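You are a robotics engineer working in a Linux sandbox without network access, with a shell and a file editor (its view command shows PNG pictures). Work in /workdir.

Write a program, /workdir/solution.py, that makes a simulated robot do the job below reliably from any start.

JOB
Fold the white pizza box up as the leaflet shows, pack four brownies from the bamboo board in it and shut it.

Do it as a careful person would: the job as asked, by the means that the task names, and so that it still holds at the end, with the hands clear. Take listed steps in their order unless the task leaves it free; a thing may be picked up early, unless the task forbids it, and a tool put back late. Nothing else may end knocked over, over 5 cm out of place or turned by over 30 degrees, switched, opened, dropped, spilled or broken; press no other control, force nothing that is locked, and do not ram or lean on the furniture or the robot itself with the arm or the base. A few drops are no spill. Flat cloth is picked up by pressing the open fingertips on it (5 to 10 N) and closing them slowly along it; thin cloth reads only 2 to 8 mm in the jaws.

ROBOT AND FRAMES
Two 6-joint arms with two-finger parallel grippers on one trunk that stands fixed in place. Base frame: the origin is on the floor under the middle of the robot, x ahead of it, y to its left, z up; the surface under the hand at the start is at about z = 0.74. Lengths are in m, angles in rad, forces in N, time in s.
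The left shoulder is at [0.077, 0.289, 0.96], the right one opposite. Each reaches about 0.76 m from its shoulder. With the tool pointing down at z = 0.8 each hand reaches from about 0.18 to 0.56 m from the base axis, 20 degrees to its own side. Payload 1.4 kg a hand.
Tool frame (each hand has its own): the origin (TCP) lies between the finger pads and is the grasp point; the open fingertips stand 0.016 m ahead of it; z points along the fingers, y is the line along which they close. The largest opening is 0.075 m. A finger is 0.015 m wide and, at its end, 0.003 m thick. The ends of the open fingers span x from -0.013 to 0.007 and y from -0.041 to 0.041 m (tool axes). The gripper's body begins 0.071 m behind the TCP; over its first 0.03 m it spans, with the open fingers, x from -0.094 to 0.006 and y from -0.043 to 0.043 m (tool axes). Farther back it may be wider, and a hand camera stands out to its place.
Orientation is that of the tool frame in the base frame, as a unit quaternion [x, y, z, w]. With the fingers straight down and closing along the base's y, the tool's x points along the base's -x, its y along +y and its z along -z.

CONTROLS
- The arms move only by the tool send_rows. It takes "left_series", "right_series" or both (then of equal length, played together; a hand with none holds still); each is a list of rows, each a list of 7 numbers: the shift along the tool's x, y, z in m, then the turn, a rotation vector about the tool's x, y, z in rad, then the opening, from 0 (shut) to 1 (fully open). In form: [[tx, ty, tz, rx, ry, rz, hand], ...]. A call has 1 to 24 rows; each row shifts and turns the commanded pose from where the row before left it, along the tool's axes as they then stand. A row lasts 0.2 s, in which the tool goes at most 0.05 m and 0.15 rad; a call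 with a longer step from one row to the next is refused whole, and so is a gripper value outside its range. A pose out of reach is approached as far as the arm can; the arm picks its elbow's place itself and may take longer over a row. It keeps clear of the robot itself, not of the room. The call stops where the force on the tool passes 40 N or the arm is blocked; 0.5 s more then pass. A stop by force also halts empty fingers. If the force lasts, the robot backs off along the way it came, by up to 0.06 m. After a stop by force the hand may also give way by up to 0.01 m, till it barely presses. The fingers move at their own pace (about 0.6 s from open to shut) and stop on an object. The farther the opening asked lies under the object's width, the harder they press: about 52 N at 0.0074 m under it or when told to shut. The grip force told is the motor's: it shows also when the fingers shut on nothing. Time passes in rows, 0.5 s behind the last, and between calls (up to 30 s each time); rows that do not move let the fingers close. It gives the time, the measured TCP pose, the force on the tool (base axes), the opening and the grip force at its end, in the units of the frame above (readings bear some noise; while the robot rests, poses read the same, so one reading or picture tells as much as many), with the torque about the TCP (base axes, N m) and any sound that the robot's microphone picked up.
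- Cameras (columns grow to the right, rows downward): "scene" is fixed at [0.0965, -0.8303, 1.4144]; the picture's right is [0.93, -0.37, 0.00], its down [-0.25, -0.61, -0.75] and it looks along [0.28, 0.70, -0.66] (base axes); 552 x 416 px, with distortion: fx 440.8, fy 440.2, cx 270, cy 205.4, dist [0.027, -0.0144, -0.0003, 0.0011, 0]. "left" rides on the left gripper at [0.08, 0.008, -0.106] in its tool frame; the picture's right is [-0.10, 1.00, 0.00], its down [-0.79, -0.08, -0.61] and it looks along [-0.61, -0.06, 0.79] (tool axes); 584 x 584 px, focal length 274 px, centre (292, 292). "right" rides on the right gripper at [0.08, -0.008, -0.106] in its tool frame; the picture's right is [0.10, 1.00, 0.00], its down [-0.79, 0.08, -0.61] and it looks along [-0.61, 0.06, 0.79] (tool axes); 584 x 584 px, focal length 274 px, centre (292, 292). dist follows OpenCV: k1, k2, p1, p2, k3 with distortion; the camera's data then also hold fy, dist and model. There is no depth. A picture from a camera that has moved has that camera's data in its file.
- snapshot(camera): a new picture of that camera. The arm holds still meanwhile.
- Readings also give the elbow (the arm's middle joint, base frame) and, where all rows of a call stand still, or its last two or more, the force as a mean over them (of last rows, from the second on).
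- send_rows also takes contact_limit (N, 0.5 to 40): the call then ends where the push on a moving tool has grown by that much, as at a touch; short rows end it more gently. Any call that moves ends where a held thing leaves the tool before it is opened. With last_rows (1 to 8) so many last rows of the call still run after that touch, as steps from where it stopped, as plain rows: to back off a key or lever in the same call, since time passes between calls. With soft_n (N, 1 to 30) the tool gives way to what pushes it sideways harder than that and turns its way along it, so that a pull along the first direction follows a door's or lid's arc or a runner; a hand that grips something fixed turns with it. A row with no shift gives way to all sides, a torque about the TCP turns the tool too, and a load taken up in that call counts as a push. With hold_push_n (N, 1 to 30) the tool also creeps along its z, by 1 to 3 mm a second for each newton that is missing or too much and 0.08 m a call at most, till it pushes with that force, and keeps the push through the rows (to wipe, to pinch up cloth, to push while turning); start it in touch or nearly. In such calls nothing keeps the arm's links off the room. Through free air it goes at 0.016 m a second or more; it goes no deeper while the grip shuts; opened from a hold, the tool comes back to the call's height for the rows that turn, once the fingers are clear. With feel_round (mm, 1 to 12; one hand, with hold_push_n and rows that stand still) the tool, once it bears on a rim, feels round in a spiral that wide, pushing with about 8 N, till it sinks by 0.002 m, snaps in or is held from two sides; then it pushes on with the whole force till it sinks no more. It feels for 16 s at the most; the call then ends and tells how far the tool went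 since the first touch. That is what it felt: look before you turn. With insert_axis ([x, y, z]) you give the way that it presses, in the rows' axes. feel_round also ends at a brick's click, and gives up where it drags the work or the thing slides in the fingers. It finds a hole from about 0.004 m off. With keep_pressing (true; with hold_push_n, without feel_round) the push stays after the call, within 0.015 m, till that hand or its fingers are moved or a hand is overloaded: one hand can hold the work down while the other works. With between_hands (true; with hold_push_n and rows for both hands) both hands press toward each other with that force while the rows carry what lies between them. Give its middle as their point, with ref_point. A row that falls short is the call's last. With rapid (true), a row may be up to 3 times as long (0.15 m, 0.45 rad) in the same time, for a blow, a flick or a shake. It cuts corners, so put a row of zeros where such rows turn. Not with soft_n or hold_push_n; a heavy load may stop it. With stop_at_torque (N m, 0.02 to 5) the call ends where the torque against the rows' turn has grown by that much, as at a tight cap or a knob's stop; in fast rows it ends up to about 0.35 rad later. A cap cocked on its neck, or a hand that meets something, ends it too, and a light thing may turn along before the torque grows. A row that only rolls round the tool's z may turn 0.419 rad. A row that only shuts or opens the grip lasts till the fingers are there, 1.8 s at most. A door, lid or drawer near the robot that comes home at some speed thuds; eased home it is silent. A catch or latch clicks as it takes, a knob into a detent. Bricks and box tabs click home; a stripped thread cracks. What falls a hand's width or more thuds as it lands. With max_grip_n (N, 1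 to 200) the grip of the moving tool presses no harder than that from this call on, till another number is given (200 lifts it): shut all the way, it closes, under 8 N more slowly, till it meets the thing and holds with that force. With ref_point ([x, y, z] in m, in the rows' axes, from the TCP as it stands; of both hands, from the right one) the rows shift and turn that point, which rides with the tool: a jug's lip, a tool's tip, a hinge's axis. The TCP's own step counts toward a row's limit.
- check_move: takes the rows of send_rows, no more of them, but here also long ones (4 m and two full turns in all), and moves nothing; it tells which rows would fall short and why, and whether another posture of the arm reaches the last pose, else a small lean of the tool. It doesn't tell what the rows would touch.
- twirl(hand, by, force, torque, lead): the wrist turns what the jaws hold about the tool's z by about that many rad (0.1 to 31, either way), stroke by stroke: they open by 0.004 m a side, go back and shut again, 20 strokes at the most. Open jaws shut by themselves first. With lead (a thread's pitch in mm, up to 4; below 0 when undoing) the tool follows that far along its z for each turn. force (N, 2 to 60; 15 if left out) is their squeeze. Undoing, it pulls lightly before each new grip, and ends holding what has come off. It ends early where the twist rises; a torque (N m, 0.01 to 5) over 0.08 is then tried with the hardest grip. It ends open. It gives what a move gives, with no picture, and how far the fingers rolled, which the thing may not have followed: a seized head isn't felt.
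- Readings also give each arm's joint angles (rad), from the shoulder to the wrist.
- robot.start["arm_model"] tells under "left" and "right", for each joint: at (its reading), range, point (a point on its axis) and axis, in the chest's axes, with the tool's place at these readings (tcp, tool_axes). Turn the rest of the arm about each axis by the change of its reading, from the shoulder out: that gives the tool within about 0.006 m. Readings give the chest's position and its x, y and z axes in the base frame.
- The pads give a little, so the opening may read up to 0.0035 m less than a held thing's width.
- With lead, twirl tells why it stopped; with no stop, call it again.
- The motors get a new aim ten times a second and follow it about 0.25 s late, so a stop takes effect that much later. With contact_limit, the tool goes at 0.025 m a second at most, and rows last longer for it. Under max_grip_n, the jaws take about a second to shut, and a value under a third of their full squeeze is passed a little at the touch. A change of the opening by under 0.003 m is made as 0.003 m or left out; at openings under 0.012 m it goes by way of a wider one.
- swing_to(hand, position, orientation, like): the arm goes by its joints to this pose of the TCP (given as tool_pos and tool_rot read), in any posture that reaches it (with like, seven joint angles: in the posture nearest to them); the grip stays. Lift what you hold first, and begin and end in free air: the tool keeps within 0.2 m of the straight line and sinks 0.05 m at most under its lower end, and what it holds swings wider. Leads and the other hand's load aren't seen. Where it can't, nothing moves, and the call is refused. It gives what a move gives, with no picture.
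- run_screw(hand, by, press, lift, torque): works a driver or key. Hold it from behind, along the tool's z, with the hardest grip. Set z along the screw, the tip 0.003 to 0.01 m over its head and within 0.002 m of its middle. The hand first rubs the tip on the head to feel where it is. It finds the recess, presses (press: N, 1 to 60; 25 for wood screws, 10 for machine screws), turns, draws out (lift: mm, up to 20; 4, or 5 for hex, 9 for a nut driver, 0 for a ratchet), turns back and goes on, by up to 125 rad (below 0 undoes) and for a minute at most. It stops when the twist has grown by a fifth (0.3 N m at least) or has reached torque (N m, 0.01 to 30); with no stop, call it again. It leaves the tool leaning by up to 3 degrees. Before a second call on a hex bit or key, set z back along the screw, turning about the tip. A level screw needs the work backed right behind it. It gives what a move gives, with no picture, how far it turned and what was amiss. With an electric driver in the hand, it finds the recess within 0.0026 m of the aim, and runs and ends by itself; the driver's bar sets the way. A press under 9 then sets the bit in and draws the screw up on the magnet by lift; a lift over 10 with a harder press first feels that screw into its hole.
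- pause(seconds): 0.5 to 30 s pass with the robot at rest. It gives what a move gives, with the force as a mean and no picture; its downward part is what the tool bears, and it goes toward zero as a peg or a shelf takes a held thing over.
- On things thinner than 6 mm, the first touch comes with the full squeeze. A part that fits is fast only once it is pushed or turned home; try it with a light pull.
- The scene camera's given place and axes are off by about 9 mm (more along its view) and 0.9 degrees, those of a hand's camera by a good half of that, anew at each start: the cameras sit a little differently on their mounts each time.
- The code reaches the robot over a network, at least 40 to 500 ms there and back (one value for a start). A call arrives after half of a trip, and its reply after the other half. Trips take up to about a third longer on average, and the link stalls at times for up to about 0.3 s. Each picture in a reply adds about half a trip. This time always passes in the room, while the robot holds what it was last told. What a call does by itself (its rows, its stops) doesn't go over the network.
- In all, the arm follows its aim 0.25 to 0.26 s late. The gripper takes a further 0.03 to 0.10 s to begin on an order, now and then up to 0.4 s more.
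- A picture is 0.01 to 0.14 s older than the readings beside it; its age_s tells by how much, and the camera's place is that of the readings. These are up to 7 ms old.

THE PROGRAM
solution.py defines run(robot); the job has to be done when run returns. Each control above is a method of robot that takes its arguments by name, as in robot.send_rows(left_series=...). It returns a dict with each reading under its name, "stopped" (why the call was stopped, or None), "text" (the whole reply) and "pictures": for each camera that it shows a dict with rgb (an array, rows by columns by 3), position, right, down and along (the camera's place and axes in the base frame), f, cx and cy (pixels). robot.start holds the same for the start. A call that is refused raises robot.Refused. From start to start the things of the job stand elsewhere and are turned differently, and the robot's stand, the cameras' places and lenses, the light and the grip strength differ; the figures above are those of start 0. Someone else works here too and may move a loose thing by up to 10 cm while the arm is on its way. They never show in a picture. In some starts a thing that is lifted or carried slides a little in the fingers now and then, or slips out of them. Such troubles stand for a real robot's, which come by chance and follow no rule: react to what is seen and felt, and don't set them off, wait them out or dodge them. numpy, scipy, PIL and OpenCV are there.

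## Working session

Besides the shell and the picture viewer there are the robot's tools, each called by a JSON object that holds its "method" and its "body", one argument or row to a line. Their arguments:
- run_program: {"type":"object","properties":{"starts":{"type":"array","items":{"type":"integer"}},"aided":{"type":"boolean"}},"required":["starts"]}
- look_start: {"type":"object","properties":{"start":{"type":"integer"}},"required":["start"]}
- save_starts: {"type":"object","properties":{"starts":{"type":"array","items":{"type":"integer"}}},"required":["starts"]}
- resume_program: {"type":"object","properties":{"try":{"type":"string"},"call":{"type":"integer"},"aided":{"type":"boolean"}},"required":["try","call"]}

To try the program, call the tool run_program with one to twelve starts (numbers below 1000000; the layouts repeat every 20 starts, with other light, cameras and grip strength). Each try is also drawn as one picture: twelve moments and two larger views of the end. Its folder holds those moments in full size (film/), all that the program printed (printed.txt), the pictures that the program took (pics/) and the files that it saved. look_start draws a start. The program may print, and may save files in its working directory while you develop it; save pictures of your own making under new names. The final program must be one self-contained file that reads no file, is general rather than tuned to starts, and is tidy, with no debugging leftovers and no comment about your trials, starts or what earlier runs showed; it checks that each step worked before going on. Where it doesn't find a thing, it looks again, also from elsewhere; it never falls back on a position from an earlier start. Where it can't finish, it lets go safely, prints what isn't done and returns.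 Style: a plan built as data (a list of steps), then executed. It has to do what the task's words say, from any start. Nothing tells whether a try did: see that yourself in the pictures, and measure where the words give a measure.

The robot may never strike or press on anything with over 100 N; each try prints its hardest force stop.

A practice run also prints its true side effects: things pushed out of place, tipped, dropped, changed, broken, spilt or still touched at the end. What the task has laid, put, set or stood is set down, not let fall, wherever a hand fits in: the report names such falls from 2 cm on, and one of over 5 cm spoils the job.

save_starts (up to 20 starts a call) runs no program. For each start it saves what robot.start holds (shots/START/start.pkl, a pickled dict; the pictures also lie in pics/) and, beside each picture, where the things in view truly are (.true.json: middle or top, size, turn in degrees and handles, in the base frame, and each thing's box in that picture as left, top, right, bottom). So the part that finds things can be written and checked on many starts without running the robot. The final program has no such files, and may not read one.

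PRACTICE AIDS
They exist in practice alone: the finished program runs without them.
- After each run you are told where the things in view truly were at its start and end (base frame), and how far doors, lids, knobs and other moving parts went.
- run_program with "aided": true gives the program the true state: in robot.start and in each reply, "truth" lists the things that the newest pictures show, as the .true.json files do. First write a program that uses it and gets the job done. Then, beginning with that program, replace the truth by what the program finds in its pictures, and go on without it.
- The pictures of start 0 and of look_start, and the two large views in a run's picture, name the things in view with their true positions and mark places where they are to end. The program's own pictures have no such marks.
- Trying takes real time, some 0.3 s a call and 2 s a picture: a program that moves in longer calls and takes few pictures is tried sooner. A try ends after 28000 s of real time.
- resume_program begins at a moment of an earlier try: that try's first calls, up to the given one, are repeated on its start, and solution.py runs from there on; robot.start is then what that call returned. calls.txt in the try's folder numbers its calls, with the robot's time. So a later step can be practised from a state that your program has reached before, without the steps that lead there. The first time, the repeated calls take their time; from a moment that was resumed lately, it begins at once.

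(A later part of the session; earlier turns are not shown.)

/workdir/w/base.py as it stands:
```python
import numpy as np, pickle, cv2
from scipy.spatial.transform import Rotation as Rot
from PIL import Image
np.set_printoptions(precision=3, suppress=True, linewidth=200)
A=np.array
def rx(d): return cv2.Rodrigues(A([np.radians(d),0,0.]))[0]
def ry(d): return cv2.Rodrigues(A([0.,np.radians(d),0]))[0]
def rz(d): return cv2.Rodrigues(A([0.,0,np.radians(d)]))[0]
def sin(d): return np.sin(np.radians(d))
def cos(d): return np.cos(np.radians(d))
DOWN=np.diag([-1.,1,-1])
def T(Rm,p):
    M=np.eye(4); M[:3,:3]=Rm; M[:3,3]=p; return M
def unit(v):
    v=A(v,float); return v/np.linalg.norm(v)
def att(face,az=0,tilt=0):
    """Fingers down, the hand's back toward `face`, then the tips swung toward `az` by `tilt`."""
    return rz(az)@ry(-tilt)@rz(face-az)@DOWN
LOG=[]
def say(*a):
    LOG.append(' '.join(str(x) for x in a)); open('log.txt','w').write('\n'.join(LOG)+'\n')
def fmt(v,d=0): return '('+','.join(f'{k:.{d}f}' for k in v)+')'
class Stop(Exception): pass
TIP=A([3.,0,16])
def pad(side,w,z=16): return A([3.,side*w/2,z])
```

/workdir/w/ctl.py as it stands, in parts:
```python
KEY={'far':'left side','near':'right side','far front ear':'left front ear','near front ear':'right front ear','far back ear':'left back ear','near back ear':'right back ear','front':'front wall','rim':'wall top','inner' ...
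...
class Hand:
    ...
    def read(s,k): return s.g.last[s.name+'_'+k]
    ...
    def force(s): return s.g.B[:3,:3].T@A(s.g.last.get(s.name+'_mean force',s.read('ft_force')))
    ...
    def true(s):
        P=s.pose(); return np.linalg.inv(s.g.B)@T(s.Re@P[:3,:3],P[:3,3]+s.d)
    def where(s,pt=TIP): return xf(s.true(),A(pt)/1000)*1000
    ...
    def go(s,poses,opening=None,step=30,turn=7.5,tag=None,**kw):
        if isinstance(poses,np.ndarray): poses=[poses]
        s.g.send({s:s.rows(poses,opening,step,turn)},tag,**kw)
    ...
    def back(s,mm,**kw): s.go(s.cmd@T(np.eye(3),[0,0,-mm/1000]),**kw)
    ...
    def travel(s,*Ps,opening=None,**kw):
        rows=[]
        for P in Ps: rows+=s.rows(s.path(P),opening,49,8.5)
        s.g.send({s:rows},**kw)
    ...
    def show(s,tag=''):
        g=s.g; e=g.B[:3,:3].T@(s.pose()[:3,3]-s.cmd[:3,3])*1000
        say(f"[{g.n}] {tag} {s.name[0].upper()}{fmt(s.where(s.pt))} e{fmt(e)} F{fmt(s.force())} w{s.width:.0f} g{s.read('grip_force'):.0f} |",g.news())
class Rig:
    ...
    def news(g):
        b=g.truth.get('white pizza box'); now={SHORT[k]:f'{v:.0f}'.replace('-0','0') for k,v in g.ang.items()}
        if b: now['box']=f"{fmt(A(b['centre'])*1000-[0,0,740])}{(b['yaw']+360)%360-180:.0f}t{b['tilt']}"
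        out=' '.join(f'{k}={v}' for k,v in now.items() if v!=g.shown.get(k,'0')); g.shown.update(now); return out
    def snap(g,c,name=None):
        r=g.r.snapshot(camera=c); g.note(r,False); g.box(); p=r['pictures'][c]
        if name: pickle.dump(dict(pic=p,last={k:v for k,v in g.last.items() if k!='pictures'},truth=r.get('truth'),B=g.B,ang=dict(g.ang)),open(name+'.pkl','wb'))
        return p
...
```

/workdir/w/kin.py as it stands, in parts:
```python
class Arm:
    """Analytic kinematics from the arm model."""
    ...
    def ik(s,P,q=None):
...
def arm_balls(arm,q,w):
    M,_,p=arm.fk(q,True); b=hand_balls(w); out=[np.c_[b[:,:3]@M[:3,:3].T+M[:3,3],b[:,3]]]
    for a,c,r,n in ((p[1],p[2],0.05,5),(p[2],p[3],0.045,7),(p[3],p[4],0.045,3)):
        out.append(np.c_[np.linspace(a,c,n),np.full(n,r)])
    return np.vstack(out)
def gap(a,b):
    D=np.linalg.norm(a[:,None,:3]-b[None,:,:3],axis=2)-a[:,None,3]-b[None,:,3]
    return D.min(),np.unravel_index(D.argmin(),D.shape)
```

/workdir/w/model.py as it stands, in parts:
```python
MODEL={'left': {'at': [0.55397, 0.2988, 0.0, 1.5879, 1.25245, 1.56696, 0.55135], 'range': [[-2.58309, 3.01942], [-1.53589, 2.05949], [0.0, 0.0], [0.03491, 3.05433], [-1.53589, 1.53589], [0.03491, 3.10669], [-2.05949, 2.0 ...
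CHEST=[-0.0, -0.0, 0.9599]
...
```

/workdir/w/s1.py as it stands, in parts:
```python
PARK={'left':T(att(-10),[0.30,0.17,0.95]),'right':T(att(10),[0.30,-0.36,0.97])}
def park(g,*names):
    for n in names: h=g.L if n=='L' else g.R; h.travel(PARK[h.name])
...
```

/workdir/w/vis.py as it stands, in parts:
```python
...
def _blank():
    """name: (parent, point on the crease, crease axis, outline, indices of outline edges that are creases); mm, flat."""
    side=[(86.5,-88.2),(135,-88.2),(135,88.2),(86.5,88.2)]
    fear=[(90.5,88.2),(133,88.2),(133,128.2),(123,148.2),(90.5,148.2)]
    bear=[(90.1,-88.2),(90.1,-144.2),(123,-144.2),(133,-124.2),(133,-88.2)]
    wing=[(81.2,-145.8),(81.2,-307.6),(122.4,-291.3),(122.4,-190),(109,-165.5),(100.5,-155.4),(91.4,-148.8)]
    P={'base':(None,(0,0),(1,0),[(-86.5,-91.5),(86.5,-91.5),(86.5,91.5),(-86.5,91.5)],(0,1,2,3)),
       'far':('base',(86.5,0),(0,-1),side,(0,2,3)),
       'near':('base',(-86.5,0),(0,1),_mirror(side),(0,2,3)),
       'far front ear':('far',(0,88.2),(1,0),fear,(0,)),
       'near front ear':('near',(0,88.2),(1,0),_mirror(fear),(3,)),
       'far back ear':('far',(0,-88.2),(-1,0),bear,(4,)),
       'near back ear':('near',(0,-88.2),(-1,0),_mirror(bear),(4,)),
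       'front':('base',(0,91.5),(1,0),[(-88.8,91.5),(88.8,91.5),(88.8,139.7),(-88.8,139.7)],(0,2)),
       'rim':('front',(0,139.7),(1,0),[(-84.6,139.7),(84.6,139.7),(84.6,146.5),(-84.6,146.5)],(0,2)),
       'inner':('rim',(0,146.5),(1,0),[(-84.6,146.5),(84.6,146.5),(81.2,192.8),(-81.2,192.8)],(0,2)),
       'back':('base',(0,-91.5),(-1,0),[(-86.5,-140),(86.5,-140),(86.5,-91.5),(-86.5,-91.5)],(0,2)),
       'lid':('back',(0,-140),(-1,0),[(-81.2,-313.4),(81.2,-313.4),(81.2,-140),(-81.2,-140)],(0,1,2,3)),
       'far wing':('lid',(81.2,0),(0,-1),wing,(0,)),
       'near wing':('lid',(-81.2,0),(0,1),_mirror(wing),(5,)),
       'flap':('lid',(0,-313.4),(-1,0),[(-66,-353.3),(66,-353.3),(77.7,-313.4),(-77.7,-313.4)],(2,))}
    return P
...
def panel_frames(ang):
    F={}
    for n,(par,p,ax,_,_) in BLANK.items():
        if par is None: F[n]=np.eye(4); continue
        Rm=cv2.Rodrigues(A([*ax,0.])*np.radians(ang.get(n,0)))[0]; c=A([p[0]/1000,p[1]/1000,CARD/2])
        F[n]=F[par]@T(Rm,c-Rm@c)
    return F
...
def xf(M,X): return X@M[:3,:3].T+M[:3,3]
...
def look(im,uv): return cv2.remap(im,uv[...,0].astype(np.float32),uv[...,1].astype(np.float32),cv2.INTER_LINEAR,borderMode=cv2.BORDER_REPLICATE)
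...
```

View /workdir/tmp/a.png

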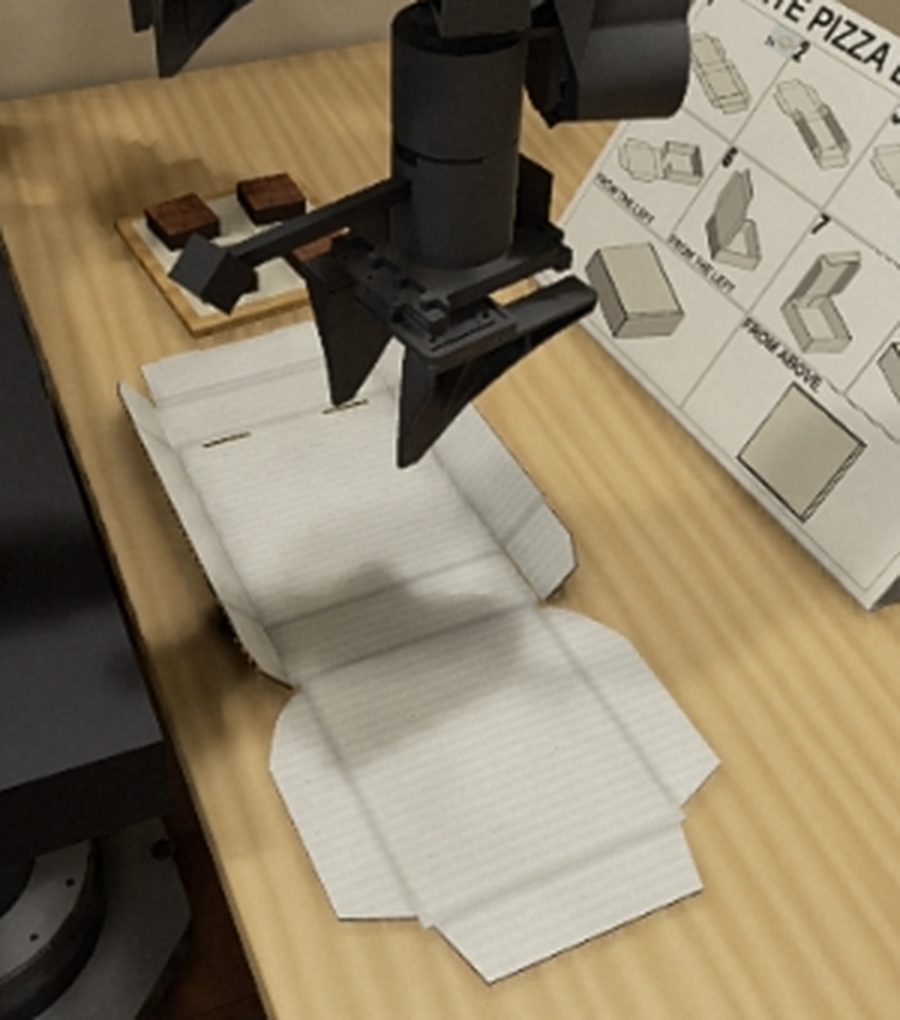

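```bash
cd /workdir; mkdir -p tools; cat > tools/dry.py <<'E'
"""Dry run: kinematic stand-in for the robot; prints joint margin, hand-hand gap, platform gap per call."""
import glob
for f in ['w/base.py','w/model.py','w/kin.py','w/vis.py','w/ctl.py']+sorted(glob.glob('w/s*.py')): exec(open(f).read())
ARM={h:Arm(MODEL[h],CHEST) for h in ('left','right')}
def say(*a):
    if VERB or a[0] in('unreachable',): print(*a)
VERB=False
def plat(b):
    d=np.c_[np.maximum(b[:,0]-0.18,0),np.maximum(b[:,2]-0.89,0)]; return (np.linalg.norm(d,axis=1)-b[:,3])[b[:,0]>0.1].min()
class Fake:
    def __init__(s,P):
        s.P={k:v.copy() for k,v in P.items()}; s.w={'left':75,'right':75}; s.q={h:ARM[h].ik(P[h])[0] for h in P}; s.start=s.out(); s.reset()
    def reset(s): s.worst={}
    def out(s):
        o={'time':5,'text':'','stopped':None}
        for h,P in s.P.items():
            o.update({h+'_tool_pos':P[:3,3].copy(),h+'_tool_rot':Rot.from_matrix(P[:3,:3]).as_quat(),h+'_width':s.w[h]/1000,h+'_joint angles':np.insert(s.q[h],2,0),h+'_ft_force':[0,0,13.],h+'_torque':[0,0,0.],h+'_grip_force':0})
        return o
    def pause(s,**k): return s.out()
    def swing_to(s,**k): return s.out()
    def snapshot(s,camera): return dict(s.out(),pictures={camera:None})
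    def low(s,k,v,info):
        if v<s.worst.get(k,(9e9,))[0]: s.worst[k]=(round(float(v)),info)
    def send_rows(s,left_series=None,right_series=None,**kw):
        ser={h:r for h,r in (('left',left_series),('right',right_series)) if r}
        for i in range(len(next(iter(ser.values())))):
            for h,r in ser.items():
                s.P[h]=s.P[h]@T(Rot.from_rotvec(r[i][3:6]).as_matrix(),r[i][:3]); s.w[h]=r[i][6]*75
                q,m=ARM[h].ik(s.P[h],s.q[h])
                if m>-8: s.q[h]=q
                s.low(h[0]+'q',np.degrees(m),(s.g.n,'j',int(np.minimum(q-ARM[h].rng[:,0],ARM[h].rng[:,1]-q).argmin())))
                s.low(h[0]+'plat',plat(arm_balls(ARM[h],s.q[h],s.w[h]/1000))*1000,s.g.n)
            d,ij=gap(*[arm_balls(ARM[h],s.q[h],s.w[h]/1000) for h in ('left','right')]); s.low('gap',d*1000,(s.g.n,*map(int,ij)))
        return s.out()
Hand.look=lambda s,*a,**k:None
Hand.show=lambda s,tag='':None
def rig(B=(0.385,-0.195,0),ang={},P=None):
    f=Fake(P or PARK); g=Rig(f); f.g=g; g.B=T(rz(B[2]),[B[0],B[1],0.74]); g.ang={k:0 for k in KEY}; g.ang.update(ang); return g
def dry(g,*steps):
    for st in steps:
        g.r.reset()
        try: st[0](g,*st[1:])
        except Stop: print('STOP')
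        print(st[0].__name__,*st[1:],g.r.worst)
E
cat > w/s2.py <<'E'
HOME=(0.385,-0.195,0)
def hand(g,n): return g.L if n=='L' else g.R
def land(h,Rm,p,F,w=75,high=70):
    """Sets the open fingertips down on the card and presses."""
    p=A(p,float); up=A([0,0,1.]); h.travel(h.at(Rm,p-high*Rm[:,2]),opening=w,max_grip_n=200); h.go(h.at(Rm,p-25*Rm[:,2])); h.look()
    h.go(h.at(Rm,p+4*up)); h.go(h.at(Rm,p),step=3); h.go(h.at(Rm,p,push=-8*up),step=4)
    p=p+up*np.clip((h.force()[2]-10)*0.3,-2,3); h.go(h.at(Rm,p,push=-F*up),step=4,tag='land'); h.hold=(Rm,p)
def lift(h,mm=70):
    Rm,p=h.hold; X=h.true(); now=h.where(); h.go([h.at(X[:3,:3],now),h.at(X[:3,:3],now-6*Rm[:,2])],step=4); h.back(mm)
def slide(g,to=HOME):
    h=g.R; g.snap('scene'); land(h,att(0),[0,-20,2.8],10); Rm,p=h.hold; X0=h.true(); off=np.zeros(3)
    g.B=T(rz(to[2]),[to[0],to[1],0.74]); want=xf(X0,TIP/1000)*1000; turn=0
    for k in range(3):
        h.go(h.at(rz(turn)@Rm,p+off,push=[0,0,-10]),step=8,turn=2,tag='slide')
        e=(want-h.where())*[1,1,0]; D=X0[:3,:3]@h.true()[:3,:3].T; a=np.degrees(np.arctan2(D[1,0],D[0,0]))
        if np.linalg.norm(e)<3 and abs(a)<1: break
        off+=e; turn+=a
    lift(h); g.snap('scene'); h.show('slid')
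def pin(g,n):
    h=hand(g,n); g.snap('scene')
    if n=='L': land(h,att(-50,-50,18),[-35,40,2.8],15,high=60)
    else: land(h,att(0),[20,-40,2.8],15)
def unpin(g,n): lift(hand(g,n),60); park(g,n)
def on_panel(g,name,uv,out=0,**ang):
    """Point of the blank (flat coordinates), `out` mm off the panel's outer face, with some hinges set otherwise."""
    return xf(panel_frames({**g.ang,**{k.replace('_',' '):v for k,v in ang.items()}})[name],A([*uv,-out])/1000)*1000
EAR={'far front ear':('R',att(70,180,15),1),'far back ear':('R',att(-10,180,20),-1),'near back ear':('R',att(-90,0,22),-1),'near front ear':('L',att(20,-10,28),0)}
def fold_ear(g,name,top=112):
    n,Rm,side=EAR[name]; h=hand(g,n); su=1 if 'far' in name else -1; sv=1 if 'front' in name else -1
    w=60 if side else 0
    if side: side=np.sign(Rm[:,1]@[su,sv,0])
    pt=A([6.,side*w/2,14]) if side else A([3.,0,14])
    def at(e,out=0,t=24,s=38): return h.at(Rm,on_panel(g,name,(su*(86.5+t),sv*(88.2+s)),out+(0 if side else 4),**{name:e}),pt)
    up=T(np.eye(3),[0,0,-0.06]); e0=g.ang[name]
    h.travel(at(e0,16)@up,opening=w,max_grip_n=200); h.look()
    h.go(at(e0,16),tag='beside')
    h.go([at(e) for e in np.linspace(e0,60,7)],step=8,tag='half')
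    h.go([at(e) for e in np.linspace(70,top,6)],step=8,tag='in')
    for e in (top+10,top+20): h.go(at(e),step=8,tag='more')
    h.go([at(e) for e in (90,70,55)]+[at(50,10),at(50,10)@up],tag='off'); g.snap('scene')
E
cat > tmp/t.py <<'E'
exec(open('tools/dry.py').read())
g=rig(ang={'far':52,'near':53})
dry(g,(slide,),(pin,'R'),(fold_ear,'near front ear'),(park,'L'),(unpin,'R'),(pin,'L'),(fold_ear,'far front ear'),(fold_ear,'far back ear'),(fold_ear,'near back ear'),(park,'R'),(unpin,'L'))
E
python3 tmp/t.py
```

```text
slide {'rq': (19, (5, 'j', 3)), 'rplat': (70, 9), 'gap': (274, (5, 7, 11))}
pin R {'rq': (37, (16, 'j', 3)), 'rplat': (68, 21), 'gap': (298, (16, 7, 11))}
fold_ear near front ear {'lq': (24, (22, 'j', 3)), 'lplat': (-32, 22), 'gap': (50, (27, 0, 2))}
park L {'lq': (19, (30, 'j', 3)), 'lplat': (0, 30), 'gap': (134, (30, 26, 20))}
unpin R {'rq': (15, (33, 'j', 3)), 'rplat': (68, 31), 'gap': (300, (32, 26, 22))}
pin L {'lq': (21, (35, 'j', 3)), 'lplat': (44, 40), 'gap': (83, (35, 26, 11))}
unreachable right (0.494,-0.053,0.828) (30,75,23,93,82,-40) -9
STOP
fold_ear far front ear {}
unreachable right (0.536,-0.293,0.815) (-0,78,25,96,90,10) -9
STOP
fold_ear far back ear {}
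fold_ear near back ear {'rq': (14, (42, 'j', 2)), 'rplat': (3, 42), 'gap': (-13, (46, 1, 2))}
park R {'rq': (15, (49, 'j', 3)), 'rplat': (41, 49), 'gap': (52, (49, 25, 2))}
unpin L {'lq': (19, (52, 'j', 3)), 'lplat': (43, 51), 'gap': (96, (51, 26, 11))}
```

```bash
cd /workdir; python3 - <<'E'
s=open('w/s2.py').read()
s=s[:s.index("EAR={")]+'''def against(h,Rm,p,n,up=18,w=0,side=0,gap=0):
    """Pose in which the finger, `up` mm above its end, touches point p while pushing along n."""
    hx,hy=3.5+0.39*up,2.5+0.33*up; k=Rm.T@n; k=k[:2]/np.linalg.norm(k[:2])
    if side: hy/=2
    c=A([7-hx,side*(w/2+hy),16-up]); return h.at(Rm,p,c+np.r_[k*(hx*abs(k[0])+hy*abs(k[1])+gap),0])
def normal(g,name,**ang): return panel_frames({**g.ang,**ang})[name][:3,2]
EAR={'far front ear':('R',att(45,20,3)),'far back ear':('R',att(-40,0,0)),'near back ear':('R',att(-90,0,8)),'near front ear':('L',att(-80,-70,20))}
def fold_ear(g,name,top=112):
    n,Rm=EAR[name]; h=hand(g,n); su=1 if 'far' in name else -1; sv=1 if 'front' in name else -1
    def at(e,gap=0): return against(h,Rm,on_panel(g,name,(su*133,sv*(88.2+33)),**{name:e}),normal(g,name,**{name:e}),gap=gap)
    up=T(np.eye(3),[0,0,-0.06]); e0=g.ang[name]
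    h.travel(at(e0,12)@up,opening=0,max_grip_n=20); h.look()
    h.go(at(e0,12),tag='beside')
    h.go([at(e) for e in np.linspace(e0,60,7)],step=8,tag='half')
    h.go([at(e) for e in np.linspace(70,top,6)],step=8,tag='in')
    for e in (top+10,top+20): h.go(at(e),step=8,tag='more')
    h.go([at(e) for e in (90,70,55)]+[at(50,10),at(50,10)@up],tag='off'); g.snap('scene')
'''
open('w/s2.py','w').write(s)
E
python3 tmp/t.py
```

```text
slide {'rq': (19, (5, 'j', 3)), 'rplat': (70, 9), 'gap': (274, (5, 7, 11))}
pin R {'rq': (37, (16, 'j', 3)), 'rplat': (68, 21), 'gap': (298, (16, 7, 11))}
fold_ear near front ear {'lq': (23, (22, 'j', 3)), 'lplat': (1, 23), 'gap': (29, (27, 0, 2))}
park L {'lq': (19, (30, 'j', 3)), 'lplat': (44, 30), 'gap': (125, (30, 26, 20))}
unpin R {'rq': (15, (33, 'j', 3)), 'rplat': (68, 31), 'gap': (300, (32, 26, 22))}
pin L {'lq': (21, (35, 'j', 3)), 'lplat': (44, 40), 'gap': (83, (35, 26, 11))}
unreachable right (0.521,-0.078,0.836) (27,73,23,81,90,-18) -9
STOP
fold_ear far front ear {}
fold_ear far back ear {'rq': (15, (41, 'j', 3)), 'rplat': (50, 42), 'gap': (-17, (46, 26, 2))}
fold_ear near back ear {'rq': (16, (50, 'j', 2)), 'rplat': (-7, 50), 'gap': (-7, (54, 1, 2))}
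park R {'rq': (15, (57, 'j', 3)), 'rplat': (48, 57), 'gap': (57, (57, 25, 2))}
unpin L {'lq': (19, (60, 'j', 3)), 'lplat': (43, 59), 'gap': (108, (59, 26, 0))}
```

```bash
cd /workdir; python3 - <<'E'
s=open('w/s2.py').read()
s=s.replace("HOME=(0.385,-0.195,0)","HOME=(0.38,-0.195,0)").replace("att(45,20,3)","att(90,25,5)").replace("att(-40,0,0)","att(0,0,4)").replace("att(-90,0,8)","att(-100,0,2)").replace("att(-80,-70,20)","att(-85,-80,18)").replace("[-35,40,2.8]","[-15,60,2.8]").replace("[20,-40,2.8]","[25,-45,2.8]")
open('w/s2.py','w').write(s)
E
sed -i 's/rig(ang/rig((0.38,-0.195,0),ang/' tmp/t.py; python3 tmp/t.py; ./b "(slide,),(pin,'R'),(fold_ear,'near front ear'),(park,'L'),(unpin,'R')"
```

```text
slide {'rq': (19, (5, 'j', 3)), 'rplat': (71, 12), 'gap': (273, (5, 7, 11))}
pin R {'rq': (37, (16, 'j', 3)), 'rplat': (68, 21), 'gap': (303, (16, 7, 11))}
fold_ear near front ear {'lq': (22, (22, 'j', 3)), 'lplat': (-1, 23), 'gap': (32, (27, 0, 2))}
park L {'lq': (19, (30, 'j', 3)), 'lplat': (57, 30), 'gap': (124, (30, 26, 20))}
unpin R {'rq': (15, (33, 'j', 3)), 'rplat': (68, 31), 'gap': (304, (32, 26, 22))}
pin L {'lq': (21, (35, 'j', 3)), 'lplat': (47, 40), 'gap': (108, (35, 26, 11))}
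fold_ear far front ear {'rq': (15, (41, 'j', 3)), 'rplat': (47, 42), 'gap': (-15, (42, 23, 19))}
fold_ear far back ear {'rq': (22, (49, 'j', 3)), 'rplat': (55, 50), 'gap': (32, (49, 26, 2))}
fold_ear near back ear {'rq': (19, (58, 'j', 2)), 'rplat': (-8, 58), 'gap': (0, (62, 26, 2))}
park R {'rq': (15, (65, 'j', 3)), 'rplat': (52, 65), 'gap': (61, (65, 25, 2))}
unpin L {'lq': (19, (68, 'j', 3)), 'lplat': (47, 66), 'gap': (128, (67, 26, 0))}
```

{"method": "resume_program", "body": {
  "try": "021_start0",
  "call": 144,
  "aided": true
}}

```text
start 0: the program ran to its end; ended at 268 s after 39 calls; force stops 0; side effects: none; picture: runs/022_start0/film.png
truly, at the start (base frame, m): white pizza box middle [0.397, -0.187, 0.741], turned 178.0 degrees; brownie middle [0.341, 0.063, 0.762], turned -86.0 degrees; white pizza box inside top [0.397, -0.188, 0.743], turned 178.0 degrees; brownie middle [0.426, 0.071, 0.762], turned -81.0 degrees; brownie middle [0.417, 0.157, 0.762], turned -88.0 degrees; brownie middle [0.333, 0.148, 0.762], turned -79.0 degrees; bamboo board middle [0.38, 0.11, 0.746], turned -83.0 degrees; white pizza box right side middle [0.286, -0.182, 0.741], turned to 0.0 degrees (shut 90.0, open 0.0); white pizza box front wall middle [0.402, -0.071, 0.741], turned to -0.0 degrees (shut 90.0, open 0.0); white pizza box right front ear middle [0.291, -0.065, 0.741], turned to -0.0 degrees (shut 90.0, open 0.0); white pizza box back wall middle [0.392, -0.302, 0.741], turned to -0.0 degrees (shut 90.0, open 0.0); white pizza box wall top middle [0.403, -0.044, 0.741], turned to -0.0 degrees (shut 90.0, open 0.0); white pizza box right back ear middle [0.282, -0.297, 0.741], turned to 0.0 degrees (shut 90.0, open 0.0);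 white pizza box left side middle [0.507, -0.191, 0.741], turned to 0.0 degrees (shut 90.0, open 0.0); white pizza box inner wall middle [0.404, -0.017, 0.741], turned to 0.0 degrees (shut 90.0, open 0.0); white pizza box left front ear middle [0.512, -0.074, 0.741], turned to -0.0 degrees (shut 90.0, open 0.0)
truly, at the end (base frame, m): white pizza box middle [0.373, -0.195, 0.742], turned 180.0 degrees; brownie middle [0.341, 0.063, 0.762], turned -86.0 degrees; white pizza box inside top [0.373, -0.196, 0.743], turned 180.0 degrees; brownie middle [0.426, 0.071, 0.762], turned -81.0 degrees; brownie middle [0.417, 0.157, 0.762], turned -88.0 degrees; brownie middle [0.333, 0.148, 0.762], turned -79.0 degrees; white pizza box right back ear middle [0.27, -0.309, 0.759], turned to 0.0 degrees (shut 90.0, open 0.0); bamboo board middle [0.38, 0.11, 0.746], turned -83.0 degrees; white pizza box right lid wing middle [0.271, -0.424, 0.742], turned to 0.3 degrees (shut 90.0, open 0.0); white pizza box back wall middle [0.372, -0.31, 0.742], turned to 0.0 degrees (shut 90.0, open 0.0); white pizza box lid middle [0.372, -0.421, 0.741], turned to -0.0 degrees (shut 90.0, open 0.0); white pizza box right side middle [0.27, -0.194, 0.759], turned to 47.6 degrees (shut 90.0, open 0.0); white pizza box left back ear middle [0.474, -0.311, 0.76], turned to 0.1 degrees (shut 90.0, open 0.0); white pizza box lid flap middle [0.371, -0.527, 0.742], turned to 0.0 degrees (shut 90.0, open 0.0); white pizza box left lid wing middle [0.472, -0.425, 0.742], turned to 0.3 degrees (shut 90.0, open 0.0); white pizza box inner wall middle [0.374, -0.025, 0.742], turned to -0.0 degrees (shut 90.0, open 0.0)
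truly, parts that move: white pizza box right side turns from 90 (shut) to 0 (open) degrees: 0 at the start, 0 to 103.5 on the way, 47.6 at the end; white pizza box front wall turns from 90 (shut) to 0 (open) degrees: -0 at the start, -0 to 0.2 on the way, 0.1 at the end; white pizza box right front ear turns from 90 (shut) to 0 (open) degrees: -0 at the start, -0 to 126 on the way, 64.1 at the end; white pizza box back wall turns from 90 (shut) to 0 (open) degrees: -0 at the start, -0.1 to 0.8 on the way, 0 at the end; white pizza box wall top turns from 90 (shut) to 0 (open) degrees: -0 at the start, -0 to -0 on the way, -0 at the end; white pizza box right back ear turns from 90 (shut) to 0 (open) degrees: 0 at the start, 0 to 0 on the way, 0 at the end; white pizza box left side turns from 90 (shut) to 0 (open) degrees: 0 at the start, 0 to 102.9 on the way, 51 at the end; white pizza box inner wall turns from 90 (shut) to 0 (open) degrees: 0 at the start, 0 to 0 on the way, -0 at the end
```

```bash
cd /workdir; ./lg
```

```text
== slide @4
[12] land R(-1,-20,1) e(-2,2,4) F(2,-0,13) w75 g0 | N=54 F=51 box=(341,-198,1)3t0
[13] slide R(-23,-22,3) e(-22,-0,7) F(-4,-1,8) w75 g0 | box=(353,-197,1)1t0
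[14] slide R(-2,-20,3) e(-23,-1,8) F(-2,-1,11) w75 g0 | box=(372,-195,1)0t0
[17] slid R(13,-21,78) e(0,-0,-1) F(-1,-1,-0) w75 g0 | box=(373,-195,2)0t0
== pin R @17
[25] land R(24,-46,0) e(-2,1,8) F(1,-1,22) w74 g0 | box=(373,-195,1)0t0
== fold_ear near front ear @25
[28] beside L(-114,122,38) e(1,1,0) F(-1,1,1) w0 g0 | 
[29] half L(-99,114,53) e(-7,8,-2) F(-3,4,1) w0 g0 | N=68 Nf=15
[30] in L(-80,84,56) e(-4,7,0) F(-3,4,2) w0 g1 | N=82 Nf=109
[31] more L(-66,75,52) e(-2,3,1) F(-1,2,1) w0 g0 | N=66 Nf=117
[32] more L(-81,69,53) e(0,2,-2) F(3,-1,-0) w0 g0 | N=57 Nf=126
[33] off L(-94,131,110) e(-0,1,-0) F(1,-1,-1) w0 g0 | N=48 Nf=64
== park L @34
== unpin R @35
[39] end box=(373,-195,2)0t0
```

```bash
cd /workdir; python3 - <<'E'
s=open('w/s2.py').read()
s=s[:s.index("EAR={")]+'''EAR={'far front ear':('R',att(90,60,6)),'far back ear':('R',att(-90,-60,4)),'near back ear':('R',att(-90,0,2)),'near front ear':('L',att(-88,-85,18))}
def fold_ear(g,name,last=(16,)):
    n,Rm=EAR[name]; h=hand(g,n); su=1 if 'far' in name else -1; sv=1 if 'front' in name else -1
    lead=7 if Rm[1,0]*sv<0 else -18
    def at(u,w,v,z=48): return h.at(Rm,[su*(u+w/2),sv*v,z],A([lead,0,-10.]))
    def path(*P,**kw): h.go([at(*p) for p in P],[p[1] for p in P],step=9,**kw)
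    h.travel(at(135,0,108,95),opening=0,max_grip_n=25); h.look(); h.go(at(135,0,108),tag='beside')
    path((115,0,108),(100,10,108),(85,35,104),(72,55,96),(64,65,86),tag='half')
    path((62,66,72),(62,50,64),(62,30,62),tag='in')
    for w in last: path((88-w,w,62),(88-w,w,62),tag='pinch')
    path((60,50,66),(55,70,85),(55,70,105),(55,70,105,100),tag='off'); g.snap('scene'); say(g.news())
'''
open('w/s2.py','w').write(s)
E
python3 tmp/t.py; grep -n "" runs/022_start0/calls.txt | sed -n '166,172p'; ./b "(pin,'R'),(fold_ear,'near front ear',(22,16,12)),(park,'L'),(unpin,'R')"; head -3 runs/022_start0/calls.txt; tail -2 runs/022_start0/calls.txt
```

```text
slide {'rq': (19, (5, 'j', 3)), 'rplat': (71, 12), 'gap': (273, (5, 7, 11))}
pin R {'rq': (37, (16, 'j', 3)), 'rplat': (68, 21), 'gap': (303, (16, 7, 11))}
fold_ear near front ear {'lq': (22, (22, 'j', 3)), 'lplat': (3, 23), 'gap': (24, (25, 0, 2))}
park L {'lq': (19, (29, 'j', 3)), 'lplat': (49, 29), 'gap': (93, (29, 26, 21))}
unpin R {'rq': (15, (32, 'j', 3)), 'rplat': (68, 30), 'gap': (304, (31, 26, 22))}
pin L {'lq': (21, (34, 'j', 3)), 'lplat': (47, 39), 'gap': (108, (34, 26, 11))}
fold_ear far front ear {'rq': (15, (40, 'j', 3)), 'rplat': (48, 41), 'gap': (-21, (45, 0, 11))}
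fold_ear far back ear {'rq': (28, (52, 'j', 5)), 'rplat': (63, 49), 'gap': (-33, (47, 26, 2))}
fold_ear near back ear {'rq': (21, (56, 'j', 2)), 'rplat': (2, 56), 'gap': (-1, (58, 0, 2))}
park R {'rq': (15, (62, 'j', 3)), 'rplat': (42, 62), 'gap': (47, (62, 25, 2))}
unpin L {'lq': (19, (65, 'j', 3)), 'lplat': (47, 63), 'gap': (115, (64, 26, 11))}
166:166 244.7 s send_rows
167:167 245.7 s send_rows
168:168 246.7 s send_rows
169:169 247.7 s send_rows
170:170 250.9 s send_rows
171:171 251.0 s snapshot
172:172 252.2 s send_rows
1 0.1 s snapshot
2 3.4 s send_rows
3 4.6 s send_rows
182 268.2 s send_rows
183 268.3 s snapshot
```

{"method": "resume_program", "body": {
  "try": "022_start0",
  "call": 161,
  "aided": true
}}

```text
start 0: the program ran to its end; ended at 274 s after 27 calls; force stops 0; side effects: none; picture: runs/023_start0/film.png
truly, at the start (base frame, m): white pizza box middle [0.397, -0.187, 0.741], turned 178.0 degrees; brownie middle [0.341, 0.063, 0.762], turned -86.0 degrees; white pizza box inside top [0.397, -0.188, 0.743], turned 178.0 degrees; brownie middle [0.426, 0.071, 0.762], turned -81.0 degrees; brownie middle [0.417, 0.157, 0.762], turned -88.0 degrees; brownie middle [0.333, 0.148, 0.762], turned -79.0 degrees; bamboo board middle [0.38, 0.11, 0.746], turned -83.0 degrees; white pizza box right side middle [0.286, -0.182, 0.741], turned to 0.0 degrees (shut 90.0, open 0.0); white pizza box front wall middle [0.402, -0.071, 0.741], turned to -0.0 degrees (shut 90.0, open 0.0); white pizza box right front ear middle [0.291, -0.065, 0.741], turned to -0.0 degrees (shut 90.0, open 0.0); white pizza box back wall middle [0.392, -0.302, 0.741], turned to -0.0 degrees (shut 90.0, open 0.0); white pizza box wall top middle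 [0.403, -0.044, 0.741], turned to -0.0 degrees (shut 90.0, open 0.0); white pizza box right back ear middle [0.282, -0.297, 0.741], turned to 0.0 degrees (shut 90.0, open 0.0); white pizza box left side middle [0.507, -0.191, 0.741], turned to 0.0 degrees (shut 90.0, open 0.0); white pizza box inner wall middle [0.404, -0.017, 0.741], turned to 0.0 degrees (shut 90.0, open 0.0); white pizza box left front ear middle [0.512, -0.074, 0.741], turned to -0.0 degrees (shut 90.0, open 0.0)
truly, at the end (base frame, m): white pizza box middle [0.376, -0.193, 0.742], turned 178.0 degrees; brownie middle [0.341, 0.063, 0.762], turned -86.0 degrees; white pizza box inside top [0.376, -0.195, 0.743], turned 178.0 degrees; brownie middle [0.426, 0.071, 0.762], turned -81.0 degrees; brownie middle [0.417, 0.157, 0.762], turned -88.0 degrees; brownie middle [0.333, 0.148, 0.762], turned -79.0 degrees; white pizza box right back ear middle [0.273, -0.305, 0.762], turned to 0.0 degrees (shut 90.0, open 0.0); bamboo board middle [0.38, 0.11, 0.746], turned -83.0 degrees; white pizza box right lid wing middle [0.268, -0.419, 0.742], turned to 0.3 degrees (shut 90.0, open 0.0); white pizza box back wall middle [0.372, -0.309, 0.742], turned to 0.0 degrees (shut 90.0, open 0.0); white pizza box lid middle [0.369, -0.419, 0.742], turned to -0.0 degrees (shut 90.0, open 0.0); white pizza box right side middle [0.277, -0.19, 0.762], turned to 58.5 degrees (shut 90.0, open 0.0); white pizza box left back ear middle [0.474, -0.311, 0.76], turned to 0.1 degrees (shut 90.0, open 0.0); white pizza box lid flap middle [0.365, -0.525, 0.742], turned to 0.0 degrees (shut 90.0, open 0.0); white pizza box inner wall middle [0.382, -0.023, 0.742], turned to 1.4 degrees (shut 90.0, open 0.0); white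 pizza box left lid wing middle [0.469, -0.426, 0.742], turned to 0.3 degrees (shut 90.0, open 0.0)
truly, parts that move: white pizza box right side turns from 90 (shut) to 0 (open) degrees: 0 at the start, 0 to 99 on the way, 58.5 at the end; white pizza box front wall turns from 90 (shut) to 0 (open) degrees: -0 at the start, -0.2 to 0.1 on the way, -0 at the end; white pizza box right front ear turns from 90 (shut) to 0 (open) degrees: -0 at the start, -0 to 21.2 on the way, 6.1 at the end; white pizza box back wall turns from 90 (shut) to 0 (open) degrees: -0 at the start, -0 to -0 on the way, 0 at the end; white pizza box wall top turns from 90 (shut) to 0 (open) degrees: -0 at the start, -0.1 to 0.3 on the way, 0.3 at the end; white pizza box right back ear turns from 90 (shut) to 0 (open) degrees: 0 at the start, 0 to 0 on the way, 0 at the end; white pizza box left side turns from 90 (shut) to 0 (open) degrees: 0 at the start, 0 to 51 on the way, 51 at the end; white pizza box inner wall turns from 90 (shut) to 0 (open) degrees: 0 at the start, 0 to 1.4 on the way, 1.4 at the end
```

```bash
cd /workdir; ./lg
```

```text
== pin R @4
[12] land R(24,-45,1) e(-1,2,9) F(3,1,20) w74 g0 | F=51 N=54 box=(373,-195,1)0t0
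== fold_ear near front ear (22, 16, 12) @12
[15] beside L(-134,109,49) e(1,1,1) F(-1,2,0) w0 g7 | 
[16] half L(-114,104,51) e(-19,19,4) F(-8,8,13) w64 g0 | N=96 Nf=21 box=(373,-195,2)0t0
[17] in L(-100,97,48) e(-25,37,2) F(-6,8,14) w29 g0 | N=98 Nf=15
[18] pinch L(-97,95,47) e(-22,35,1) F(-5,8,12) w20 g0 | N=99 Nf=12 box=(373,-195,1)0t0
[19] pinch L(-96,94,47) e(-18,34,1) F(-2,8,10) w16 g0 | Nf=11
[20] pinch L(-95,94,46) e(-14,34,1) F(-1,7,10) w12 g0 | 
[21] off L(-92,104,99) e(-2,-1,-1) F(-1,1,-1) w70 g0 | N=59 Nf=6 in=1 box=(376,-193,1)-2t0
N=58
== park L @22
== unpin R @23
[27] end box=(376,-193,2)-2t0
```

```bash
cd /workdir; python3 - <<'E'
s=open('w/s2.py').read()
s=s[:s.index("def fold_ear")]+'''def fold_ear(g,name,last=(160,)):
    n,Rm=EAR[name]; h=hand(g,n); su=1 if 'far' in name else -1; sv=1 if 'front' in name else -1; wall=name.split()[0]
    side=-np.sign(Rm[0,1])*su
    def at(e,a=80,gap=0,w=None,dz=0):
        k={name:e,wall:a}; p=on_panel(g,name,(su*126,sv*(88.2+46)),**k); p[2]=40+dz
        if w is None: w=np.clip(np.interp(e,[100,140],[135,92])-su*p[0]-12*cos(e),0,75)
        return against(h,Rm,p,normal(g,name,**k)*[1,1,0],22,w,side,gap),w
    def path(*P,**kw): h.go([p[0] for p in P],[p[1] for p in P],step=9,**kw)
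    a=g.ang[wall]; e0=g.ang[name]
    h.travel(at(e0,a,14,0,55)[0],opening=0,max_grip_n=25); h.look(); path(at(e0,a,14,0),tag='beside')
    path(*[at(e,np.interp(e,[0,30],[a,80])) for e in (10,20,30,45,60)],tag='half')
    path(*[at(e,80) for e in (75,90,105,120)],tag='in')
    for e in last: path(at(e,90),at(e,90),tag='pinch')
    path(*[at(e,80) for e in (130,110,90,75)],at(70,70,5),at(70,70,5,dz=60),tag='off'); g.snap('scene'); say(g.news())
'''
open('w/s2.py','w').write(s)
E
python3 tmp/t.py;  ./b "(pin,'R'),(fold_ear,'near front ear',(135,150,160,170)),(park,'L'),(unpin,'R')"
```

```text
slide {'rq': (19, (5, 'j', 3)), 'rplat': (71, 12), 'gap': (273, (5, 7, 11))}
pin R {'rq': (37, (16, 'j', 3)), 'rplat': (68, 21), 'gap': (303, (16, 7, 11))}
fold_ear near front ear {'lq': (22, (22, 'j', 3)), 'lplat': (3, 23), 'gap': (0, (26, 0, 2))}
park L {'lq': (19, (29, 'j', 3)), 'lplat': (35, 29), 'gap': (100, (29, 26, 20))}
unpin R {'rq': (15, (32, 'j', 3)), 'rplat': (68, 30), 'gap': (304, (31, 26, 22))}
pin L {'lq': (21, (34, 'j', 3)), 'lplat': (47, 39), 'gap': (108, (34, 26, 11))}
fold_ear far front ear {'rq': (15, (40, 'j', 3)), 'rplat': (45, 41), 'gap': (-30, (45, 0, 11))}
fold_ear far back ear {'rq': (24, (52, 'j', 5)), 'rplat': (60, 47), 'gap': (-20, (47, 26, 2))}
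fold_ear near back ear {'rq': (21, (56, 'j', 2)), 'rplat': (1, 56), 'gap': (-8, (59, 0, 2))}
park R {'rq': (15, (62, 'j', 3)), 'rplat': (26, 62), 'gap': (62, (62, 25, 2))}
unpin L {'lq': (19, (65, 'j', 3)), 'lplat': (47, 63), 'gap': (115, (64, 26, 11))}
```

{"method": "resume_program", "body": {
  "try": "022_start0",
  "call": 161,
  "aided": true
}}

```text
start 0: the program ran to its end; ended at 277 s after 28 calls; force stops 0; side effects: none; picture: runs/024_start0/film.png
truly, at the start (base frame, m): white pizza box middle [0.397, -0.187, 0.741], turned 178.0 degrees; brownie middle [0.341, 0.063, 0.762], turned -86.0 degrees; white pizza box inside top [0.397, -0.188, 0.743], turned 178.0 degrees; brownie middle [0.426, 0.071, 0.762], turned -81.0 degrees; brownie middle [0.417, 0.157, 0.762], turned -88.0 degrees; brownie middle [0.333, 0.148, 0.762], turned -79.0 degrees; bamboo board middle [0.38, 0.11, 0.746], turned -83.0 degrees; white pizza box right side middle [0.286, -0.182, 0.741], turned to 0.0 degrees (shut 90.0, open 0.0); white pizza box front wall middle [0.402, -0.071, 0.741], turned to -0.0 degrees (shut 90.0, open 0.0); white pizza box right front ear middle [0.291, -0.065, 0.741], turned to -0.0 degrees (shut 90.0, open 0.0); white pizza box back wall middle [0.392, -0.302, 0.741], turned to -0.0 degrees (shut 90.0, open 0.0); white pizza box wall top middle [0.403, -0.044, 0.741], turned to -0.0 degrees (shut 90.0, open 0.0); white pizza box right back ear middle [0.282, -0.297, 0.741], turned to 0.0 degrees (shut 90.0, open 0.0); white pizza box left side middle [0.507, -0.191, 0.741], turned to 0.0 degrees (shut 90.0, open 0.0); white pizza box inner wall middle [0.404, -0.017, 0.741], turned to 0.0 degrees (shut 90.0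, open 0.0); white pizza box left front ear middle [0.512, -0.074, 0.741], turned to -0.0 degrees (shut 90.0, open 0.0)
truly, at the end (base frame, m): white pizza box middle [0.397, -0.206, 0.742], turned 174.0 degrees; brownie middle [0.341, 0.063, 0.762], turned -86.0 degrees; white pizza box inside top [0.397, -0.208, 0.743], turned 174.0 degrees; brownie middle [0.426, 0.071, 0.762], turned -81.0 degrees; brownie middle [0.417, 0.157, 0.762], turned -88.0 degrees; brownie middle [0.333, 0.148, 0.762], turned -79.0 degrees; white pizza box right back ear middle [0.285, -0.31, 0.761], turned to 0.0 degrees (shut 90.0, open 0.0); bamboo board middle [0.38, 0.11, 0.746], turned -83.0 degrees; white pizza box right lid wing middle [0.273, -0.424, 0.742], turned to 0.3 degrees (shut 90.0, open 0.0); white pizza box back wall middle [0.385, -0.321, 0.742], turned to -0.0 degrees (shut 90.0, open 0.0); white pizza box lid middle [0.374, -0.431, 0.741], turned to -0.0 degrees (shut 90.0, open 0.0); white pizza box right side middle [0.297, -0.196, 0.761], turned to 54.2 degrees (shut 90.0, open 0.0); white pizza box left back ear middle [0.486, -0.331, 0.76], turned to 0.1 degrees (shut 90.0, open 0.0); white pizza box lid flap middle [0.362, -0.537, 0.742], turned to 0.0 degrees (shut 90.0, open 0.0); white pizza box left lid wing middle [0.473, -0.445, 0.742], turned to 0.3 degrees (shut 90.0, open 0.0); white pizza box right front ear middle [0.31, -0.079, 0.761], turned to 1.1 degrees (shut 90.0, open 0.0)
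truly, parts that move: white pizza box right side turns from 90 (shut) to 0 (open) degrees: 0 at the start, 0 to 54.2 on the way, 54.2 at the end; white pizza box front wall turns from 90 (shut) to 0 (open) degrees: -0 at the start, -0 to 0.3 on the way, 0.2 at the end; white pizza box right front ear turns from 90 (shut) to 0 (open) degrees: -0 at the start, -2.5 to 6.7 on the way, 1.1 at the end; white pizza box back wall turns from 90 (shut) to 0 (open) degrees: -0 at the start, -0 to -0 on the way, -0 at the end; white pizza box wall top turns from 90 (shut) to 0 (open) degrees: -0 at the start, -0 to -0 on the way, -0 at the end; white pizza box right back ear turns from 90 (shut) to 0 (open) degrees: 0 at the start, 0 to 0 on the way, 0 at the end; white pizza box left side turns from 90 (shut) to 0 (open) degrees: 0 at the start, 0 to 51 on the way, 50.9 at the end; white pizza box inner wall turns from 90 (shut) to 0 (open) degrees: 0 at the start, 0 to 0 on the way, -0 at the end
```

```bash
cd /workdir; ./lg
```

```text
== pin R @4
[12] land R(24,-45,1) e(-1,2,8) F(-0,0,18) w75 g0 | F=51 N=54 box=(373,-195,1)0t0
== fold_ear near front ear (135, 150, 160, 170) @12
[15] beside L(-110,135,41) e(1,0,1) F(-1,1,1) w0 g7 | 
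[16] half L(-99,127,36) e(-46,16,7) F(-15,3,14) w72 g0 | N=40 Nf=5 box=(377,-197,1)-3t0
[17] in L(-109,125,32) e(-58,57,3) F(-16,14,11) w67 g0 | N=26 Nf=7 box=(382,-198,1)-5t0
[18] pinch L(-103,113,34) e(-52,57,1) F(-13,13,8) w55 g0 | N=28 Nf=2 box=(391,-205,1)-5t0
[19] pinch L(-102,105,34) e(-41,57,-1) F(-10,13,7) w40 g0 | N=33 Nf=-2 box=(393,-206,1)-5t0
[20] pinch L(-102,96,36) e(-33,51,-1) F(-8,13,6) w34 g0 | N=38 Nf=-1 box=(394,-207,1)-5t0
[21] pinch L(-105,95,36) e(-29,53,-2) F(-6,12,5) w29 g0 | box=(394,-207,1)-4t0
[22] off L(-61,104,98) e(-1,-2,-2) F(-1,0,-1) w71 g0 | N=54 Nf=1 box=(397,-206,1)-6t0

== park L @23
== unpin R @24
[28] end box=(397,-206,2)-6t0
```

```bash
cd /workdir; python3 - <<'E'
s=open('w/s2.py').read()
s=s[:s.index("def fold_ear")]+'''def fold_ear(g,name,last=(160,)):
    n,Rm=EAR[name]; h=hand(g,n); su=1 if 'far' in name else -1; sv=1 if 'front' in name else -1; wall=name.split()[0]
    outer=np.sign(Rm[0,1])*su
    def at(side,w,e,a,gap=0,up=22,dz=0,s=37):
        k={name:e,wall:a}; p=on_panel(g,name,(su*133,sv*(88.2+s)),**k)+[0,0,dz]
        return against(h,Rm,p,normal(g,name,**k)*[1,1,0],up,w,side,gap),w
    def path(*P,**kw): h.go([p[0] for p in P],[p[1] for p in P],step=9,**kw)
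    a=g.ang[wall]; e0=g.ang[name]; w=45
    h.travel(at(outer,w,e0,a,8,28,55)[0],opening=w,max_grip_n=25); h.look(); path(at(outer,w,e0,a,8,28),tag='beside')
    path(*[at(outer,w,e,np.interp(e,[0,20],[a,70]),0,np.interp(e,[0,45],[28,20])) for e in (0,10,20,30,45,60)],tag='half')
    path(*[at(outer,w,e,70,0,20) for e in (75,90,105,120)],tag='in')
    path(at(outer,w,95,65,0,20),at(outer,w,70,60,4,20),at(outer,w,70,60,4,20,45),tag='off')
    a=g.ang[wall]; e0=g.ang[name]
    path(at(-outer,72,e0,a,12,25,45),at(-outer,72,e0,a,12,25),tag='beside')
    path(*[at(-outer,72,e,70,0,25) for e in (75,90,105,120)],tag='in')
    for e in last: w=37*sin(e)+4; path(at(-outer,w,e,90,0,25),at(-outer,w,e,90,0,25),tag='pinch')
    path(*[at(-outer,w,e,80,0,25) for e,w in ((130,60),(110,72),(90,72))],at(-outer,72,85,70,5,25),at(-outer,72,85,70,5,25,60),tag='off'); g.snap('scene'); say(g.news())
'''
open('w/s2.py','w').write(s)
E
python3 tmp/t.py | grep fold;  ./b "(pin,'R'),(fold_ear,'near front ear',(135,150,160,170)),(park,'L'),(unpin,'R')"
```

```text
fold_ear near front ear {'lq': (21, (22, 'j', 3)), 'lplat': (-36, 27), 'gap': (8, (29, 0, 2))}
fold_ear far front ear {'rq': (-516, (48, 'j', 3)), 'rplat': (34, 48), 'gap': (-51, (46, 0, 11))}
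fold_ear far back ear {'rq': (24, (53, 'j', 3)), 'rplat': (53, 59), 'gap': (-27, (57, 26, 2))}
fold_ear near back ear {'rq': (12, (69, 'j', 2)), 'rplat': (-38, 69), 'gap': (-26, (67, 26, 2))}
```

{"method": "resume_program", "body": {
  "try": "022_start0",
  "call": 161,
  "aided": true
}}

```text
start 0: the program ran to its end; ended at 274 s after 23 calls; force stops 0; side effects: bake box is still touched; bake box right side is still touched; bake box right front ear is still touched; picture: runs/025_start0/film.png
truly, at the start (base frame, m): white pizza box middle [0.397, -0.187, 0.741], turned 178.0 degrees; brownie middle [0.341, 0.063, 0.762], turned -86.0 degrees; white pizza box inside top [0.397, -0.188, 0.743], turned 178.0 degrees; brownie middle [0.426, 0.071, 0.762], turned -81.0 degrees; brownie middle [0.417, 0.157, 0.762], turned -88.0 degrees; brownie middle [0.333, 0.148, 0.762], turned -79.0 degrees; bamboo board middle [0.38, 0.11, 0.746], turned -83.0 degrees; white pizza box right side middle [0.286, -0.182, 0.741], turned to 0.0 degrees (shut 90.0, open 0.0); white pizza box front wall middle [0.402, -0.071, 0.741], turned to -0.0 degrees (shut 90.0, open 0.0); white pizza box right front ear middle [0.291, -0.065, 0.741], turned to -0.0 degrees (shut 90.0, open 0.0); white pizza box back wall middle [0.392, -0.302, 0.741], turned to -0.0 degrees (shut 90.0, open 0.0); white pizza box wall top middle [0.403, -0.044, 0.741], turned to -0.0 degrees (shut 90.0, open 0.0); white pizza box right back ear middle [0.282, -0.297, 0.741], turned to 0.0 degrees (shut 90.0, open 0.0); white pizza box left side middle [0.507, -0.191, 0.741], turned to 0.0 degrees (shut 90.0, open 0.0); white pizza box inner wall middle [0.404, -0.017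, 0.741], turned to 0.0 degrees (shut 90.0, open 0.0); white pizza box left front ear middle [0.512, -0.074, 0.741], turned to -0.0 degrees (shut 90.0, open 0.0)
truly, at the end (base frame, m): white pizza box middle [0.372, -0.193, 0.741], turned 180.0 degrees; white pizza box inside top [0.372, -0.195, 0.743], turned 180.0 degrees; brownie middle [0.426, 0.071, 0.762], turned -81.0 degrees; brownie middle [0.333, 0.148, 0.762], turned -79.0 degrees; white pizza box right front ear middle [0.282, -0.132, 0.767], turned to 163.1 degrees (shut 90.0, open 0.0); white pizza box back wall middle [0.371, -0.309, 0.741], turned to -0.0 degrees (shut 90.0, open 0.0); white pizza box right side middle [0.274, -0.193, 0.763], turned to 61.3 degrees (shut 90.0, open 0.0); white pizza box left side middle [0.474, -0.194, 0.76], turned to 51.0 degrees (shut 90.0, open 0.0); white pizza box left back ear middle [0.473, -0.309, 0.76], turned to 0.1 degrees (shut 90.0, open 0.0); white pizza box front wall middle [0.373, -0.078, 0.742], turned to 0.1 degrees (shut 90.0, open 0.0); white pizza box wall top middle [0.373, -0.05, 0.742], turned to -0.0 degrees (shut 90.0, open 0.0); white pizza box inner wall middle [0.373, -0.023, 0.742], turned to -0.0 degrees (shut 90.0, open 0.0); white pizza box right back ear middle [0.273, -0.308, 0.763], turned to 0.0 degrees (shut 90.0, open 0.0); white pizza box left front ear middle [0.475, -0.077, 0.76], turned to -0.0 degrees (shut 90.0, open 0.0); white pizza box lid middle [0.37, -0.42, 0.741], turned to -0.0 degrees (shut 90.0, open 0.0); white pizza box left lid wing middle [0.471, -0.424, 0.742], turned to 0.3 degrees (shut 90.0, open 0.0)
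truly, parts that move: white pizza box right side turns from 90 (shut) to 0 (open) degrees: 0 at the start, 0 to 74.9 on the way, 61.3 at the end; white pizza box front wall turns from 90 (shut) to 0 (open) degrees: -0 at the start, -0 to 0.1 on the way, 0.1 at the end; white pizza box right front ear turns from 90 (shut) to 0 (open) degrees: -0 at the start, -0 to 163.3 on the way, 163.1 at the end; white pizza box back wall turns from 90 (shut) to 0 (open) degrees: -0 at the start, -0 to -0 on the way, -0 at the end; white pizza box wall top turns from 90 (shut) to 0 (open) degrees: -0 at the start, -0 to -0 on the way, -0 at the end; white pizza box right back ear turns from 90 (shut) to 0 (open) degrees: 0 at the start, 0 to 0 on the way, 0 at the end; white pizza box left side turns from 90 (shut) to 0 (open) degrees: 0 at the start, 0 to 51 on the way, 51 at the end; white pizza box inner wall turns from 90 (shut) to 0 (open) degrees: 0 at the start, 0 to 0 on the way, -0 at the end
```

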